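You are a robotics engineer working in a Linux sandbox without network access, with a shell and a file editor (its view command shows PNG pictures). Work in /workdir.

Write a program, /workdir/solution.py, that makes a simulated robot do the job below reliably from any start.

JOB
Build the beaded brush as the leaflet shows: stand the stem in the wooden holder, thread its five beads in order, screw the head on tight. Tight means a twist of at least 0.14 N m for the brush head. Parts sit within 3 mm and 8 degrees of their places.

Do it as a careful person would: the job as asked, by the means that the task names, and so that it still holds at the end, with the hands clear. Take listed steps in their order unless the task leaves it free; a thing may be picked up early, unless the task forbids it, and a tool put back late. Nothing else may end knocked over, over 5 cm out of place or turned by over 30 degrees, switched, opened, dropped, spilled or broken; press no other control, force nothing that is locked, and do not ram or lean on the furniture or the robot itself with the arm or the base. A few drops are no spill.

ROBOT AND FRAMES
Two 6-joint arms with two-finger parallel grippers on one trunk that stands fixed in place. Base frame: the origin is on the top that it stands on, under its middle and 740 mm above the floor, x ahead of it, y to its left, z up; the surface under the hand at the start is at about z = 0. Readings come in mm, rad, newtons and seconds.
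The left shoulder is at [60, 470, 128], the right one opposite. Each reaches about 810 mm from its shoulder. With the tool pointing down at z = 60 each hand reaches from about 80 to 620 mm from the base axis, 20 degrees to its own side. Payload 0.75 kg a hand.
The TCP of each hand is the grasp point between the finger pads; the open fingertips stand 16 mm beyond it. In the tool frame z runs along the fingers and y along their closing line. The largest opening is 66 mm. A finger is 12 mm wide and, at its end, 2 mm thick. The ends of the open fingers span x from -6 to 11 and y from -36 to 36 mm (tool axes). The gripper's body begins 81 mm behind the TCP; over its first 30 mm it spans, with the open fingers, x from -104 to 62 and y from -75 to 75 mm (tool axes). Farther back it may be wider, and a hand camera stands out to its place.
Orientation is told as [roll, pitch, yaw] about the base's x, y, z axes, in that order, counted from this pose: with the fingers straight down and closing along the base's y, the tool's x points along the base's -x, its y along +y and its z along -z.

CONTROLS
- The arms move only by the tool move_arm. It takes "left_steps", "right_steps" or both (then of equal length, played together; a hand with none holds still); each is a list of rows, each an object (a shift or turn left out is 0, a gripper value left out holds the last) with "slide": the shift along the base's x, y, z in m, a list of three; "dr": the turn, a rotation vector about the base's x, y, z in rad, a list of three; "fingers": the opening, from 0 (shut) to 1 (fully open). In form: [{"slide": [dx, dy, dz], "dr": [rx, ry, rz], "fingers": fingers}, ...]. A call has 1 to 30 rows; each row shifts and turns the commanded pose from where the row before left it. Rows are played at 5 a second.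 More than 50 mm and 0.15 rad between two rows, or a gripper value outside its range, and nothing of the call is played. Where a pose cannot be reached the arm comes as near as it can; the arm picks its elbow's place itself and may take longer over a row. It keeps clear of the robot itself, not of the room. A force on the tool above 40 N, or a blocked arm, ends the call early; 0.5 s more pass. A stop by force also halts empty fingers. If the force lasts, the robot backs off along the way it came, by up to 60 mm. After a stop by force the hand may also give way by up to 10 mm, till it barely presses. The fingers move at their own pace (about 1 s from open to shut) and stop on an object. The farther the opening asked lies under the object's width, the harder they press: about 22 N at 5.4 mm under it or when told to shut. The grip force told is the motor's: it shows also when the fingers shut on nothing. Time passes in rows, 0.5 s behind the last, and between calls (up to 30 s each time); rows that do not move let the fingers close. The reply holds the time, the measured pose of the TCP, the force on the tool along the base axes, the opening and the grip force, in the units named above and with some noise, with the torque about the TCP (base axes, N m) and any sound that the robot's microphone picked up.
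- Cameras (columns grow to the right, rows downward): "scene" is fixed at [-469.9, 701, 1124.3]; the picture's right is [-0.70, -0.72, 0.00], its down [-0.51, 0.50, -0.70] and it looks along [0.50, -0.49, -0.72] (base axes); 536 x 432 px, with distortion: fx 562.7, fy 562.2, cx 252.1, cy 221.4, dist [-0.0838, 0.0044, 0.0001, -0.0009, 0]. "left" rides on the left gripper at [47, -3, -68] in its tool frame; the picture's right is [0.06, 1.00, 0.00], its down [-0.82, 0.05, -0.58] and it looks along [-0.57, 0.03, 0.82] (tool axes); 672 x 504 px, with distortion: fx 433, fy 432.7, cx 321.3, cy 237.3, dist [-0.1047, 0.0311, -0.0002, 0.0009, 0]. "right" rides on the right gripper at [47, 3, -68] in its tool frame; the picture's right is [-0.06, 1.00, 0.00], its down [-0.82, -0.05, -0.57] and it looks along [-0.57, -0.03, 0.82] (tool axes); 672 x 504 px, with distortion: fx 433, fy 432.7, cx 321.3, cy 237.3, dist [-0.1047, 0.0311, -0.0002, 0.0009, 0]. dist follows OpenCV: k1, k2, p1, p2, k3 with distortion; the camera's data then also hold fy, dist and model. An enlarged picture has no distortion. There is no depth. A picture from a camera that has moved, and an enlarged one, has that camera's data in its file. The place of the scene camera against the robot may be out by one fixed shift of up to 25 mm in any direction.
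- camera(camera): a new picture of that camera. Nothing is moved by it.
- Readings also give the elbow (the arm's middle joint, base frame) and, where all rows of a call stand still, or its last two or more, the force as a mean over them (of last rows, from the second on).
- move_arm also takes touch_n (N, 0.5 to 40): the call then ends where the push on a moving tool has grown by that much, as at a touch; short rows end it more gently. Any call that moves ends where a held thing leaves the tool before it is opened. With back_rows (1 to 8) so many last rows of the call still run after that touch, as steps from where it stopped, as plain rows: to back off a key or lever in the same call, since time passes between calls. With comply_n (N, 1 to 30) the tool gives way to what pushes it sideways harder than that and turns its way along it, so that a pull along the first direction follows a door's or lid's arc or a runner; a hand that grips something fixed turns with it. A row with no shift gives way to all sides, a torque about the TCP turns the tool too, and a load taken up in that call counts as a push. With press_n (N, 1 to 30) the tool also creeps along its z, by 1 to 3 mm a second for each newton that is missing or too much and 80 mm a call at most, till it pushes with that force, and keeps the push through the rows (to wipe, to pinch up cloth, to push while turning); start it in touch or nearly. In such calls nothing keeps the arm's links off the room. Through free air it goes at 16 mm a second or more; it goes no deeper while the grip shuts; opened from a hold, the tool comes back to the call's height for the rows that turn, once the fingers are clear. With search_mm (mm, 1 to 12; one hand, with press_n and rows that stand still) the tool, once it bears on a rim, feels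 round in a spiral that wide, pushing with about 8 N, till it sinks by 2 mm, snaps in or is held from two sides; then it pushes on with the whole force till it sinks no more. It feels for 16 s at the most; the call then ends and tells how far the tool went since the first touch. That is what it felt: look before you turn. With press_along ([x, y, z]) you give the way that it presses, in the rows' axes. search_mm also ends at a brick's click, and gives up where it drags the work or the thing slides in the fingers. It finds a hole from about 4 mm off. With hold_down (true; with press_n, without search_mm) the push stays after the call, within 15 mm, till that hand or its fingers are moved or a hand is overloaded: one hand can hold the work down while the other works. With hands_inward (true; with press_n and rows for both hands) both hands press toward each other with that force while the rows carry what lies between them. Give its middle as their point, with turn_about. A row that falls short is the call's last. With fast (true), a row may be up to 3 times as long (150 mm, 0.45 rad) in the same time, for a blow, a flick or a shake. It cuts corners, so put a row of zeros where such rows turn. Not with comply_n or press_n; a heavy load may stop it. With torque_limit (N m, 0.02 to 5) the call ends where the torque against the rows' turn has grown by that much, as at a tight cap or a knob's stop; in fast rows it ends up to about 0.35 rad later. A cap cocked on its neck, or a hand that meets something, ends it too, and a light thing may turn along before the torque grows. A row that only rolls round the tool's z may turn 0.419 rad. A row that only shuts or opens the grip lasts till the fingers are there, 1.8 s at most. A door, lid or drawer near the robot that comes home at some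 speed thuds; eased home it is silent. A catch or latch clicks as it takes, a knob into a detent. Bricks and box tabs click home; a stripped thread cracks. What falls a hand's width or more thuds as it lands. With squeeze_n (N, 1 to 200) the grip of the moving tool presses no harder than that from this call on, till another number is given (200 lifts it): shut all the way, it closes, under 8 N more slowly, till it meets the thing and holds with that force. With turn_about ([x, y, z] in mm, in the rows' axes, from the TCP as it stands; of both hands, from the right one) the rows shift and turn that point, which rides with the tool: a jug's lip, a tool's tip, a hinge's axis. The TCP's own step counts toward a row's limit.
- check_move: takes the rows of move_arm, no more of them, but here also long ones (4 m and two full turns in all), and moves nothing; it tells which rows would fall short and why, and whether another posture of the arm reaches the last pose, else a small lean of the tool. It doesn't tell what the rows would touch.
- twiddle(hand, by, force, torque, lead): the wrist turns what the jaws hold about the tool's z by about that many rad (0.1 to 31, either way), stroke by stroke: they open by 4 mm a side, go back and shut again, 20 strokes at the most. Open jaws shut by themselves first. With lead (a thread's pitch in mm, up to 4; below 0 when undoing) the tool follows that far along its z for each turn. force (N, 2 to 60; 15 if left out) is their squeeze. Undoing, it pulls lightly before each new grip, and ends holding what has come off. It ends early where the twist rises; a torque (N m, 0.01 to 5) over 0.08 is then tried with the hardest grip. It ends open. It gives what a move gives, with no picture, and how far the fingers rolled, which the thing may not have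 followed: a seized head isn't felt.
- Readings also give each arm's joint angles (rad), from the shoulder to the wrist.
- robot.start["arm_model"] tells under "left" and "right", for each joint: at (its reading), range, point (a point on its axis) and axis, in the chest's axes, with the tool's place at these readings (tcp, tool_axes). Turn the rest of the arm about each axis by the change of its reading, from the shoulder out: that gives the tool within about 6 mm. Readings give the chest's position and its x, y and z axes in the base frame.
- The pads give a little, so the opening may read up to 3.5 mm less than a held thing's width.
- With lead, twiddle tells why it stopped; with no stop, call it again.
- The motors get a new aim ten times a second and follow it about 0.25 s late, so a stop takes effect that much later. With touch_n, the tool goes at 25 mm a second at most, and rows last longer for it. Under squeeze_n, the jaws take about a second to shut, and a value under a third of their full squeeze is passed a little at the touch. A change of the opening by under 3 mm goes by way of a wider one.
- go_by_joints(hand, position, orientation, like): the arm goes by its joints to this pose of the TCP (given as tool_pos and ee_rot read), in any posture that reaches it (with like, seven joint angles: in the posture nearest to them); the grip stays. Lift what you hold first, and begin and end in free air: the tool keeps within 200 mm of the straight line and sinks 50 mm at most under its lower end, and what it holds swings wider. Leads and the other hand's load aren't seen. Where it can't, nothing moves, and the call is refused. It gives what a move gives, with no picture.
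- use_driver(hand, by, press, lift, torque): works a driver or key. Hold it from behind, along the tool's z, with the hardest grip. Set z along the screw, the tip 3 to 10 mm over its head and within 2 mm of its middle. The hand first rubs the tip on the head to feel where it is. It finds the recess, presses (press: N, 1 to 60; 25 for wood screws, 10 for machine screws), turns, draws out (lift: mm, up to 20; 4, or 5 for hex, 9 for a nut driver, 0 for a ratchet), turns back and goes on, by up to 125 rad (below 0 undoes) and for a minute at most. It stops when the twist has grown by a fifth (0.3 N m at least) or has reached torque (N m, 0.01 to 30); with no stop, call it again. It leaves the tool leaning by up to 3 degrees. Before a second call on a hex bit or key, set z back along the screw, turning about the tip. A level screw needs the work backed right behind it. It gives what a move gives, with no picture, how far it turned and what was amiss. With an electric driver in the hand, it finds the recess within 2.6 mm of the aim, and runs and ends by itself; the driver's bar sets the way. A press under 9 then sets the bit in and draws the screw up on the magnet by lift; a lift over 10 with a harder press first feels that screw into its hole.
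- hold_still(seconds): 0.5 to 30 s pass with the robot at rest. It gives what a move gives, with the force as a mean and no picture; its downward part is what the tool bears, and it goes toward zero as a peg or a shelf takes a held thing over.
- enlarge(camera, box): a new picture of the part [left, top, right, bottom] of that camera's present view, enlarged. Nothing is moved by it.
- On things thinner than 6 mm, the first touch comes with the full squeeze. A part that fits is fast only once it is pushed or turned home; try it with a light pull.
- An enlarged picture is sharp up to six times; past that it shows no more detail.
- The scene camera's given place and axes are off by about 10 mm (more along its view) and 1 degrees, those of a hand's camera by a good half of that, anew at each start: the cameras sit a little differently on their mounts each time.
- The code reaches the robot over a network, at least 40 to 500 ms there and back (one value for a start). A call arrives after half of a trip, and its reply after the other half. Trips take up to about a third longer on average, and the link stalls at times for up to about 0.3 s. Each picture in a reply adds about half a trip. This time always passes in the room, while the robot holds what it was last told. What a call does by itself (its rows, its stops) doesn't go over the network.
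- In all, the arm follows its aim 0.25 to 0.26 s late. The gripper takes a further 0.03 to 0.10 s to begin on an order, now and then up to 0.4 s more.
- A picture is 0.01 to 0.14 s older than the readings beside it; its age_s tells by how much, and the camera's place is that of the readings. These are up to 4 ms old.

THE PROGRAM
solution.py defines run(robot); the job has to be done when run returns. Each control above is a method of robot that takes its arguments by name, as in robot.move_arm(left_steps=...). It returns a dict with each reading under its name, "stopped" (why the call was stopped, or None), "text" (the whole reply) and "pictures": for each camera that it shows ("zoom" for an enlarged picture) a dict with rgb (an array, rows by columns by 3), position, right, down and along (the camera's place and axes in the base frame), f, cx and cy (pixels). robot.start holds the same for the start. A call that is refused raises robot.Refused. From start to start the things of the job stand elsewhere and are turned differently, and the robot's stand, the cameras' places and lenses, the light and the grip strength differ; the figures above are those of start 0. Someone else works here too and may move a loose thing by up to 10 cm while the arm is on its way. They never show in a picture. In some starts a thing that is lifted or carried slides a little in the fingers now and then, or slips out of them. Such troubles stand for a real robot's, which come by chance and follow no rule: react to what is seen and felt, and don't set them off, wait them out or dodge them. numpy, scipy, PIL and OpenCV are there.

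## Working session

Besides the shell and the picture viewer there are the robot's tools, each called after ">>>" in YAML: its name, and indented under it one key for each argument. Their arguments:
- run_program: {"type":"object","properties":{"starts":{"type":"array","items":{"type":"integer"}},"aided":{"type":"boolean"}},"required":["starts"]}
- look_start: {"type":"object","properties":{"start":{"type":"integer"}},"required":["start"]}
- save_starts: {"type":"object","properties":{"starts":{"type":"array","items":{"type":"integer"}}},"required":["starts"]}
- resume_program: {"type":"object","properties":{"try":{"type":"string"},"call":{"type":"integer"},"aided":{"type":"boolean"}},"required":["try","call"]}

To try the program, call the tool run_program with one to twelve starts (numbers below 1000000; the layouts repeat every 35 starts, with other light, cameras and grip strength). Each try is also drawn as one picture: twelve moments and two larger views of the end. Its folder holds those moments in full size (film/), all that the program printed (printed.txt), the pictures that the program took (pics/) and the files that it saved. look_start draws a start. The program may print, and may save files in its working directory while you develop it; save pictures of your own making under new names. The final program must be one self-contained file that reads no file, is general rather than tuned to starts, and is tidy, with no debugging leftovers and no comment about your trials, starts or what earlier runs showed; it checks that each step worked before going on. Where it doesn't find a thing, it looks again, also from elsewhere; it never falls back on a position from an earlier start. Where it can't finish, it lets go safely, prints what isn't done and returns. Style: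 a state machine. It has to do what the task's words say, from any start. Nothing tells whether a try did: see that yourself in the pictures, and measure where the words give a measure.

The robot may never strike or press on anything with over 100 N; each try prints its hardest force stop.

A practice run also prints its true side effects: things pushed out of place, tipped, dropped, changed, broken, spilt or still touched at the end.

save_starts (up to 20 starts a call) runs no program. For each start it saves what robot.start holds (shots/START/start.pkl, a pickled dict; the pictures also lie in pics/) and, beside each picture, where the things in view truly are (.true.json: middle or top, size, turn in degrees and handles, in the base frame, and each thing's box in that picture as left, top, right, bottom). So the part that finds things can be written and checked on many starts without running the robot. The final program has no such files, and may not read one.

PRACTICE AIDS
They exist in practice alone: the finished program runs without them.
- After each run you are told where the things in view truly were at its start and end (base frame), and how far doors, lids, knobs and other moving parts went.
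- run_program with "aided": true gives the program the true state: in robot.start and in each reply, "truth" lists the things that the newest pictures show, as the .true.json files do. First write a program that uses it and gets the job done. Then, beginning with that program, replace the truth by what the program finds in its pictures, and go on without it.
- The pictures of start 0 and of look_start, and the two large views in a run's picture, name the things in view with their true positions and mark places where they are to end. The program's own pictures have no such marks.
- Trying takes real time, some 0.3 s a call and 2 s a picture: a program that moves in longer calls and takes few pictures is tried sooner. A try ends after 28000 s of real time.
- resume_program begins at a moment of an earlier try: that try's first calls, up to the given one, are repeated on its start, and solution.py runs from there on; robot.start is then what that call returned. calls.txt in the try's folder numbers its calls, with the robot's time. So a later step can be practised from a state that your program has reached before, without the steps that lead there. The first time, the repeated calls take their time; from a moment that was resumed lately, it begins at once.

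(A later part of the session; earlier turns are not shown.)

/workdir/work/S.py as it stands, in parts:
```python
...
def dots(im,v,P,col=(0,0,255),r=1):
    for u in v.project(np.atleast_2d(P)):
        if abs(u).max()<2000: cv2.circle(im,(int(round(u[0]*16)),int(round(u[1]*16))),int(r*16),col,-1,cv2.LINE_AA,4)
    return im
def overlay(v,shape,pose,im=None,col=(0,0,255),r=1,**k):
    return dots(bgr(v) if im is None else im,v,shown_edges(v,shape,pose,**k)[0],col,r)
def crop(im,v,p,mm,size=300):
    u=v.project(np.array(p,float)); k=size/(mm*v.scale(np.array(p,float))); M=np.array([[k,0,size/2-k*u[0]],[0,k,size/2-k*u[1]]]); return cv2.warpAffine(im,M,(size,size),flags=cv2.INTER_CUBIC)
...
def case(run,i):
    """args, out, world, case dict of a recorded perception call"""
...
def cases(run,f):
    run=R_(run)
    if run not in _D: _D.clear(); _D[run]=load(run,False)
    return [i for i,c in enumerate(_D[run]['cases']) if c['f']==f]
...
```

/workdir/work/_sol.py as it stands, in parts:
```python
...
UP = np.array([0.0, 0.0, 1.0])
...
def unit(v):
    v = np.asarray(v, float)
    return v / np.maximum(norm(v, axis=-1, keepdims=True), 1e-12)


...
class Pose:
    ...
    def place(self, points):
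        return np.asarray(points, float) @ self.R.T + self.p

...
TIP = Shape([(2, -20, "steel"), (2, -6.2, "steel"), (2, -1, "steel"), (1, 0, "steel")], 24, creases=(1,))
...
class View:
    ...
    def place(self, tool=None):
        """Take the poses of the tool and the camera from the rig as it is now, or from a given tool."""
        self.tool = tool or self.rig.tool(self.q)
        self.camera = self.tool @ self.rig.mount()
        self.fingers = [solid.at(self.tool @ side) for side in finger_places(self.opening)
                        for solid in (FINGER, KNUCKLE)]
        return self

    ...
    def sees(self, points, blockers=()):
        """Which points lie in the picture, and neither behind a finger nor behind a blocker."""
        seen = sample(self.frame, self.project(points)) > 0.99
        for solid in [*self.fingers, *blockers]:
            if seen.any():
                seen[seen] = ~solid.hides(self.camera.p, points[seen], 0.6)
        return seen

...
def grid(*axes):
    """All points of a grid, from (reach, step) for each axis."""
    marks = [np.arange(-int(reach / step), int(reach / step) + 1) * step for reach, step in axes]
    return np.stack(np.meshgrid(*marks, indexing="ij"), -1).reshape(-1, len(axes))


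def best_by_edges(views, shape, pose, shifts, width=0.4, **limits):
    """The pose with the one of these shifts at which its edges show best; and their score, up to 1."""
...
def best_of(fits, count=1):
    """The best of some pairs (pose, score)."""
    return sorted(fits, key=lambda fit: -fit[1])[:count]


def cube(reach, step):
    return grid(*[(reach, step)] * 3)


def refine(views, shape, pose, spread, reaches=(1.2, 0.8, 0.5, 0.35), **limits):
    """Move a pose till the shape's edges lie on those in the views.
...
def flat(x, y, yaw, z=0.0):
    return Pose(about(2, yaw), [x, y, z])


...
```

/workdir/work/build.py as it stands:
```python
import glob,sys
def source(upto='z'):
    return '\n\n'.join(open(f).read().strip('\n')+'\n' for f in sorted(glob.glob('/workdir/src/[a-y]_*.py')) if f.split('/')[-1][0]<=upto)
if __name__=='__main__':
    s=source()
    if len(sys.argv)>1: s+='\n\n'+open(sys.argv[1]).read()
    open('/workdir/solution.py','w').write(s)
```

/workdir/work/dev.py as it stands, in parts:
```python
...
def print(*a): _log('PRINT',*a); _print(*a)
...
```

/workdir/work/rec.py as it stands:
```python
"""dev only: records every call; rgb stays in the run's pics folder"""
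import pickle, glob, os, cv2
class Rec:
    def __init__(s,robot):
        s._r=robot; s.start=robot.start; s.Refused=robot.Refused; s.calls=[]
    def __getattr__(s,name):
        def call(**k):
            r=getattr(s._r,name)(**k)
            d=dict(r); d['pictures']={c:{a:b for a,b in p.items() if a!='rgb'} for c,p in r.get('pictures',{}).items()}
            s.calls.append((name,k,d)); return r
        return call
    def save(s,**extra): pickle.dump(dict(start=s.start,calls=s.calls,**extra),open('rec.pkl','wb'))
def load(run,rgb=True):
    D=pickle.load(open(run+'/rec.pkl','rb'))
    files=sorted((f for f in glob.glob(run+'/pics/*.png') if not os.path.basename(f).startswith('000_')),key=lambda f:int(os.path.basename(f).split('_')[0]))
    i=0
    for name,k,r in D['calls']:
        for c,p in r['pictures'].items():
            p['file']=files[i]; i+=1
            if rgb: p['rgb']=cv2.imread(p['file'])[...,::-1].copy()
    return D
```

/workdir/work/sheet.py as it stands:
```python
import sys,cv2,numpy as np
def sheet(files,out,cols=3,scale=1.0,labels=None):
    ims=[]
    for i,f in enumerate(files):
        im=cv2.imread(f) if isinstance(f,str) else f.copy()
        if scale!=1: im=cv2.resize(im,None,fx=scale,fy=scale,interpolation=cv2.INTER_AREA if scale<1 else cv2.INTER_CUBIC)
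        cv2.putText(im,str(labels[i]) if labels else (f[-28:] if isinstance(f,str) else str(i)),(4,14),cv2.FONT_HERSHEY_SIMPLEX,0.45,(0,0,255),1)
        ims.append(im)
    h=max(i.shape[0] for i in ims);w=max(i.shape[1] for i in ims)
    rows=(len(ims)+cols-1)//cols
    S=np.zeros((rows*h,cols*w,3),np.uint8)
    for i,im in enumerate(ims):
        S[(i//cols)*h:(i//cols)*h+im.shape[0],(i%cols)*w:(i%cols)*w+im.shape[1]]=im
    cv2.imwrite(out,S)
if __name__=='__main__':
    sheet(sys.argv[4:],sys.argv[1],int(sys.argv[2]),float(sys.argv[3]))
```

```bash
cd /workdir && awk '/INSPECT \[head/{f=1} f' runs/023_start33/log.txt | cut -c1-200
```

```text
INSPECT [head right] call 435 t 28
    recognise #50 head [ 66.1 -26.8  13.5] tilt 90 yaw -132 edges 0.49
    truth [65.0, -28.0, 15.0] tilt 90 yaw 138.0 open 66.0 twist 0.01
PLAN [head right] call 447 t 29
    grips #51 12 left slant 1.85 open 35
PRINT head: no grip is free
RECOVER [head left] call 458 t 30
INSPECT [head left] call 460 t 30
    recognise #52 head [ 66.3 -26.7  13.6] tilt 90 yaw -132 edges 0.48
    truth [65.0, -28.0, 15.0] tilt 90 yaw 138.0 open 66.0 twist 0.00
PLAN [head right] call 474 t 31
    grips #53 12 left slant 1.85 open 35
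PRINT head: no grip is free
RECOVER [head left] call 485 t 32
INSPECT [head left] call 487 t 32
    recognise #54 head [ 66.3 -26.6  13.6] tilt 90 yaw -132 edges 0.49
    truth [65.0, -28.0, 15.0] tilt 90 yaw 138.0 open 66.0 twist 0.04
PLAN [head right] call 501 t 33
    grips #55 12 left slant 1.85 open 35
PRINT head: no grip is free
RECOVER [head left] call 512 t 34
SEARCH [head left] call 514 t 34
PRINT head: looking again
    take_stock #56 missing []
INSPECT [head right] call 560 t 37
    recognise #57 head [ 66.1 -26.7  13.5] tilt 90 yaw -132 edges 0.49
    truth [65.0, -28.0, 15.0] tilt 90 yaw 138.0 open 66.0 twist 0.01
PLAN [head right] call 572 t 38
    grips #58 12 left slant 1.85 open 35
PRINT head: no grip is free
RECOVER [head left] call 583 t 39
SEARCH [head left] call 585 t 39
PRINT head: looking again
    take_stock #59 missing []
INSPECT [head right] call 634 t 42
    recognise #60 head [ 66.  -26.9  13.5] tilt 90 yaw -132 edges 0.49
    truth [65.0, -28.0, 15.0] tilt 90 yaw 138.0 open 66.0 twist 0.01
PLAN [head right] call 646 t 43
    grips #61 12 left slant 1.85 open 35
APPROACH [head left] call 659 t 44
    sharpen #62 head d[ 1.5  0.5 -0.6] tilt 90 edges 0.53
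    truth [65.0, -28.0, 15.0] tilt 90 yaw 138.0 open 44.9 twist 0.05
GRASP [head left] call 669 t 44
    find_load #63 d[2.6 0.5 6.6] turn [-0.3 20.3 -0.5] share 0.49
CARRY [head left] call 673 t 44
SET_DOWN [head left] call 673 t 44
    lower True 37:0.3/2 32:0.6/4 27:1.2/3 20:1.5/3 17:2.2/3 11:1.5/3 5:1.0/3 4:0.4/4 2:1.5/3 1:0.5/2 0:0.7/3
    truth [63.0, -25.0, 30.0] tilt 110 yaw 179.0 open 45.4 twist -0.08
INSPECT [head left] call 689 t 44
    recognise #64 head [ 290.1 -101.5   13.5] tilt 90 yaw -102 edges 0.48
    truth [290.0, -102.0, 15.0] tilt 90 yaw 168.0 open 66.0 twist -0.04
PLAN [head right] call 701 t 46
    grips #65 140 right slant 1.20 open 45
APPROACH [head right] call 705 t 47
    sharpen #66 head d[-0.1  1.7  0.7] tilt 91 edges 0.48
    truth [290.0, -102.0, 15.0] tilt 90 yaw 168.0 open 45.0 twist -0.00
GRASP [head right] call 715 t 47
    find_load #67 d[ 1.  -0.  -0.4] turn [ 0.1 -0.5 -0.2] share 0.37
CARRY [head right] call 719 t 47
    find_load #68 d[-0.1 -0.   0. ] turn [ 0.  -0.9 -0.4] share 0.47
ALIGN [head right] call 723 t 47
    find_tip #69 NONE
PRINT head: the rod's tip can't be made out
RECOVER [head right] call 727 t 48
CARRY [head right] call 728 t 48
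    find_load #70 d[ 0.3 -0.   0. ] turn [-0.1  0.7  0.2] share 0.45
ALIGN [head right] call 732 t 48
    find_tip #71 NONE
PRINT head: the rod's tip can't be made out
RECOVER [head right] call 736 t 48
CARRY [head right] call 737 t 48
    find_load #72 d[-0.1 -0.   0.1] turn [-0.  -0.1  0. ] share 0.44
ALIGN [head right] call 740 t 48
    find_tip #73 NONE
PRINT head: the rod's tip can't be made out
RECOVER [head right] call 744 t 48
CARRY [head right] call 745 t 48
    find_load #74 d[ 0.  0. -0.] turn [-0.1 -0.1 -0.1] share 0.44
ALIGN [head right] call 748 t 48
    find_tip #75 NONE
PRINT head: the rod's tip can't be made out
RECOVER [head right] call 752 t 48
SET_DOWN [head right] call 753 t 48
    lower False 40:0.5/4 34:2.1/4 29:1.1/5 24:0.4/6 19:0.2/5 14:0.4/6 9:0.5/5 6:0.7/6 4:1.0/4 2:0.9/6 1:0.4/8 1:1.7/12 1:1.7/15
    truth [251.0, -177.0, 157.0] tilt 0 yaw -49.0 open 45.2 twist 0.01
INSPECT [head right] call 771 t 48
    recognise #76 head [  90.  -158.8   13.6] tilt 90 yaw -13 edges 0.49
    truth [90.0, -160.0, 15.0] tilt 90 yaw 78.0 open 66.0 twist -0.03
PLAN [head right] call 781 t 50
    grips #77 144 right slant 0.80 open 45
APPROACH [head right] call 785 t 51
    sharpen #78 head d[2.  0.7 0.9] tilt 90 edges 0.50
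    truth [90.0, -160.0, 15.0] tilt 90 yaw 78.0 open 45.0 twist -0.00
GRASP [head right] call 797 t 51
    find_load #79 d[-0.8 -0.  -0.4] turn [-0.5 -0.1  0.3] share 0.40
CARRY [head right] call 801 t 51
    find_load #80 d[ 0.  -0.1 -0. ] turn [-0.4  0.1 -0.1] share 0.42
ALIGN [head right] call 804 t 51
    find_tip #81 NONE
PRINT head: the rod's tip can't be made out
RECOVER [head right] call 808 t 52
SET_DOWN [head right] call 809 t 52
    lower False 32:1.3/2 28:2.2/6 23:0.3/4 17:2.3/3 12:0.8/4 8:1.8/5 5:0.1/4 4:1.0/5 1:0.3/5 1:0.2/7 1:0.3/10 1:0.5/14
    truth [206.0, -167.0, 186.0] tilt 1 yaw -79.0 open 45.2 twist 0.06
INSPECT [head right] call 825 t 52
    recognise #82 head [  89.6 -160.    13.5] tilt 90 yaw -12 edges 0.49
    truth [89.0, -161.0, 15.0] tilt 90 yaw 78.0 open 66.0 twist -0.03
PLAN [head right] call 835 t 53
    grips #83 149 right slant 0.80 open 45
APPROACH [head right] call 839 t 54
    sharpen #84 head d[2.1 0.5 0.8] tilt 91 edges 0.50
    truth [89.0, -161.0, 15.0] tilt 90 yaw 78.0 open 45.0 twist -0.02
GRASP [head right] call 849 t 55
    find_load #85 d[-0.4 -0.  -1.6] turn [-0.3 -0.4  0.3] share 0.38
CARRY [head right] call 853 t 55
    find_load #86 d[ 0.  -0.2 -0. ] turn [-0.3  0.2  0.2] share 0.41
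ALIGN [head right] call 856 t 55
    find_tip #87 NONE
PRINT head: the rod's tip can't be made out
RECOVER [head right] call 860 t 55
SET_DOWN [head right] call 861 t 55
    lower False 31:0.8/1 28:3.8/5 23:0.7/6 18:0.5/5 13:0.8/5 8:0.2/5 6:0.7/4 3:0.9/3 2:0.6/4 1:0.7/7 1:0.8/9 1:0.8/12
    truth [204.0, -168.0, 185.0] tilt 1 yaw -79.0 open 45.2 twist 0.02
INSPECT [head right] call 877 t 55
    recognise #88 head [  89.3 -159.7   13.6] tilt 90 yaw 169 edges 0.48
    truth [89.0, -161.0, 15.0] tilt 90 yaw 79.0 open 66.0 twist 0.02
PLAN [head right] call 887 t 56
    grips #89 150 right slant 0.80 open 45
APPROACH [head right] call 891 t 58
    sharpen #90 head d[2.1 0.5 1. ] tilt 90 edges 0.50
    truth [89.0, -161.0, 15.0] tilt 90 yaw 79.0 open 45.0 twist 0.08
GRASP [head right] call 903 t 58
    find_load #91 d[-0.6 -0.  -0.8] turn [-0.9  0.1  0.5] share 0.38
CARRY [head right] call 907 t 58
    find_load #92 d[ 0.  -0.1 -0.1] turn [-0.3 -0.   0. ] share 0.40
ALIGN [head right] call 910 t 58
    find_tip #93 NONE
PRINT head: the rod's tip can't be made out
RECOVER [head right] call 914 t 59
SET_DOWN [head right] call 915 t 59
    truth [207.0, -167.0, 185.0] tilt 1 yaw -79.0 open 28.3 twist -0.05
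FINISH [head right] call 915 t 59
    lower False 33:1.3/3 28:0.8/4 24:1.4/4 19:0.5/4 14:0.7/5 9:0.2/5 5:0.3/5 4:0.2/4 2:0.2/5 1:0.4/7 1:0.5/11 1:0.7/12
PRINT Not done: the head is not fitted, the head is not tight.
```

```bash
cd /workdir/work && export OMP_NUM_THREADS=1 OPENBLAS_NUM_THREADS=1 && cat > t33.py <<'EOF'
from S import *
ims=[]
for run,i in (('023_start23',57),('023_start23',81),('023_start23',84),('023_start33',69),('023_start33',81),('023_start1',cases('023_start1','find_tip')[-1])):
    (views,place,reach),out,w,c=case(run,i)
    fits=[]
    for z in place[2] + np.arange(-reach + 1, reach, 2.0):
        pose = best_by_edges(views, TIP, flat(*place[:2], 0, z), grid((reach, 0.5), (reach, 0.5), (0.7, 0.7)), 0.35, above=z - 9)[0]
        fits.append(refine(views, TIP, pose, [1, 1, 1, 0.01, 0.01, 0], (0.6, 0.4, 0.3), above=z - 9))
    pose,share=best_of(fits)[0]
    print(run,i,reach,pose.p-place,round(share,2),[v.sees(pose.p[None])[0] for v in views],[round(norm(v.camera.p-place)) for v in views],[np.degrees(np.arcsin(unit(v.camera.p-place)[2])).round() for v in views],[round(f[1],2) for f in fits])
    for v in views:
        im=overlay(v,TIP,pose,above=pose.p[2]-9,r=1.2); dots(im,v,place,(0,255,0),2)
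        ims.append(cv2.resize(im,(448,336)))
cv2.imwrite('s0.png',np.vstack([np.hstack(ims[i:i+4]) for i in range(0,12,4)]))
EOF
python3 t33.py
```

```text
023_start23 57 5 [ 2.74  5.2  -1.59] 0.29 [np.True_, np.True_] [198, 196] [np.float64(5.0), np.float64(5.0)] [np.float64(0.27), np.float64(0.29), np.float64(0.26), np.float64(0.17), np.float64(0.16)]
023_start23 81 10 [ 0.44  6.   -5.66] 0.51 [np.True_, np.True_] [183, 179] [np.float64(28.0), np.float64(26.0)] [np.float64(0.27), np.float64(0.47), np.float64(0.51), np.float64(0.48), np.float64(0.49), np.float64(0.37), np.float64(0.37), np.float64(0.33), np.float64(0.24), np.float64(0.24)]
023_start23 84 5 [-0.61 -5.42  3.45] 0.58 [np.True_, np.True_] [184, 183] [np.float64(27.0), np.float64(25.0)] [np.float64(0.29), np.float64(0.38), np.float64(0.44), np.float64(0.51), np.float64(0.58)]
023_start33 69 5 [4.55 3.34 1.31] 0.26 [np.True_, np.True_] [190, 189] [np.float64(5.0), np.float64(5.0)] [np.float64(0.26), np.float64(0.25), np.float64(0.21), np.float64(0.26), np.float64(0.23)]
023_start33 81 10 [ 0.05 -0.77 -1.72] 0.43 [np.True_, np.True_] [171, 169] [np.float64(27.0), np.float64(26.0)] [np.float64(0.28), np.float64(0.32), np.float64(0.34), np.float64(0.4), np.float64(0.43), np.float64(0.34), np.float64(0.31), np.float64(0.28), np.float64(0.23), np.float64(0.29)]
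023_start1 56 5 [-0.06  0.7  -0.94] 0.61 [np.True_, np.True_] [154, 158] [np.float64(49.0), np.float64(49.0)] [np.float64(0.51), np.float64(0.59), np.float64(0.61), np.float64(0.53), np.float64(0.38)]
```

View /workdir/work/s0.png

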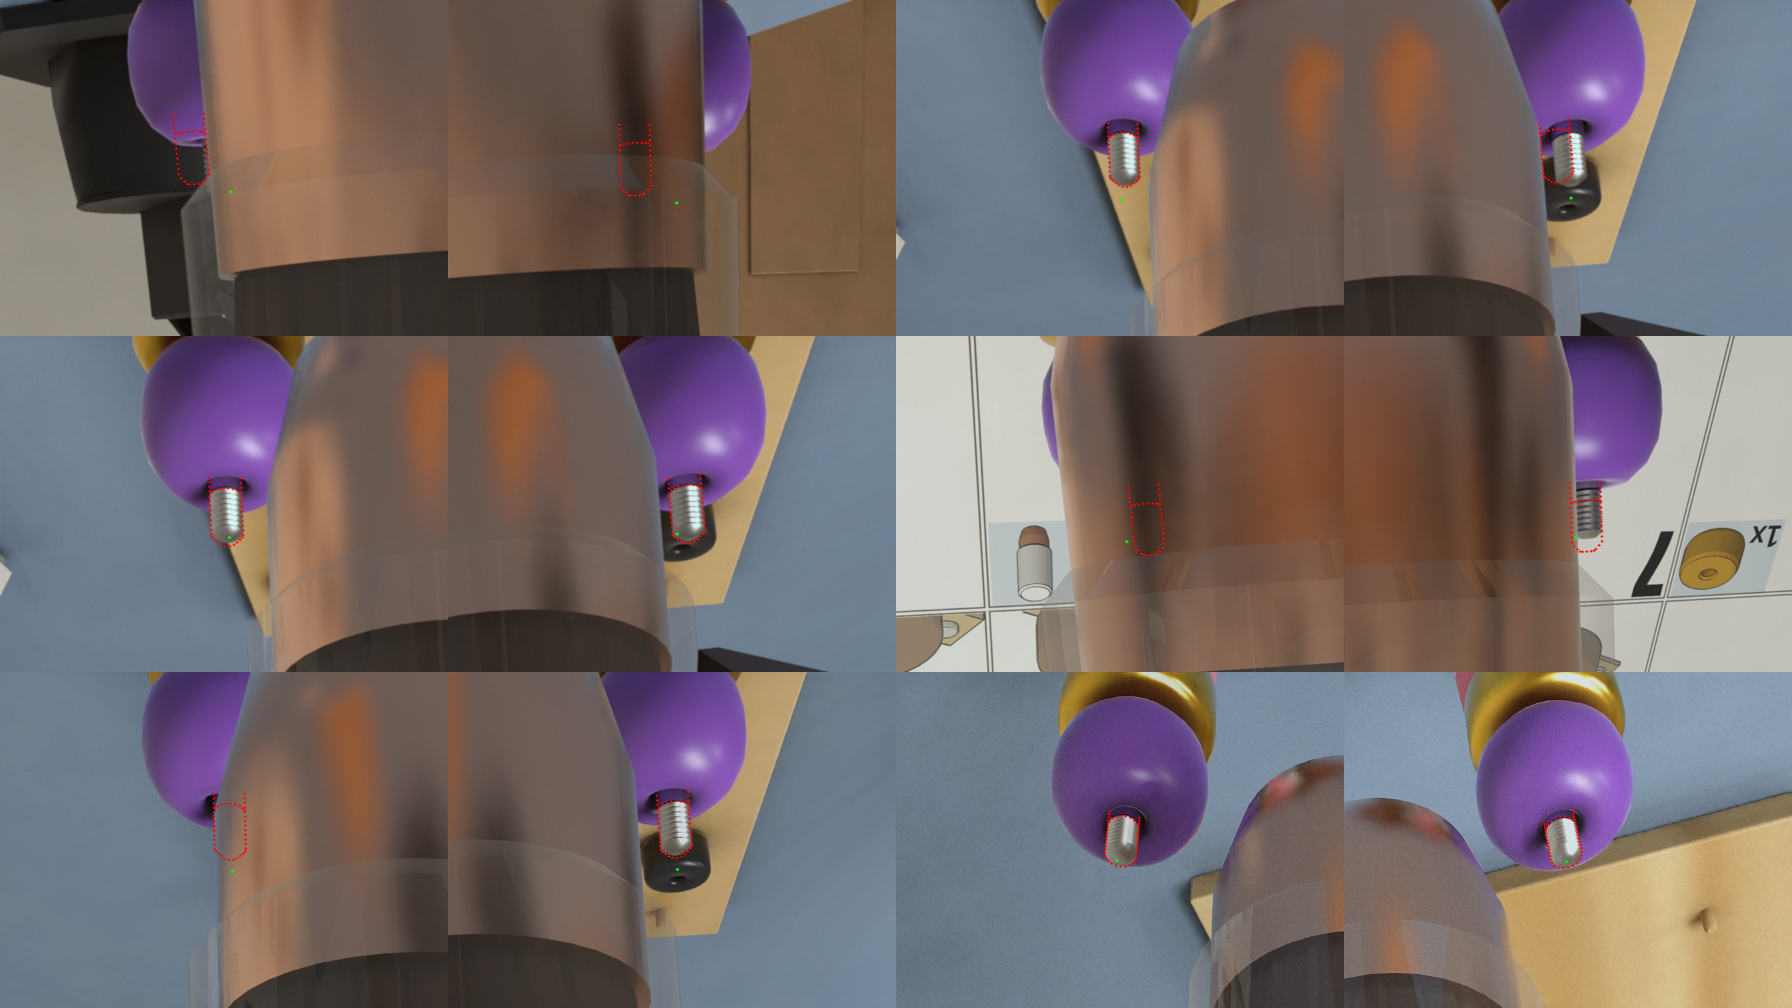

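```bash
cd /workdir/work && export OMP_NUM_THREADS=1 OPENBLAS_NUM_THREADS=1 && cat > t34.py <<'EOF'
from S import *
(views,place,reach),out,w,c=case('023_start23',81)
(_,p2,_),true,_,_=case('023_start23',84)
print(out-place,true-place)
for p in (out,true):
    pose=flat(*p[:2],0,p[2])
    for v in [views,views[:1],views[1:]]:
        b,s=best_by_edges(v,TIP,pose,cube(.6,.3),.35,above=p[2]-9)
        r,sh=refine(v,TIP,b,[1,1,1,.01,.01,0],(.6,.4,.3),above=p[2]-9)
        print(len(v),b.p-place,round(s,3),r.p-place,round(sh,2))
ims=[]
for v in views:
    for p in (out,true):
        ims.append(crop(overlay(v,TIP,flat(*p[:2],0,p[2]),above=p[2]-9,r=.6),v,true-4*UP,22,400))
cv2.imwrite('s0.png',np.hstack(ims))
EOF
python3 t34.py
```

```text
[ 0.47  5.98 -5.65] [-0.14  0.56 -2.2 ]
2 [ 0.47  6.58 -5.95] 0.561 [ 0.43  6.11 -5.73] 0.5
1 [ 0.47  5.98 -5.65] 0.531 [ 0.4   5.81 -5.54] 0.55
1 [ 0.47  6.58 -5.05] 0.447 [ 0.34  6.68 -4.95] 0.47
2 [-0.44  0.86 -2.5 ] 0.616 [-0.36  0.68 -2.38] 0.51
1 [-0.44  0.86 -2.8 ] 0.53 [-0.3   1.06 -2.74] 0.6
1 [-0.44  1.16 -2.2 ] 0.536 [-0.45  1.15 -2.29] 0.59
```

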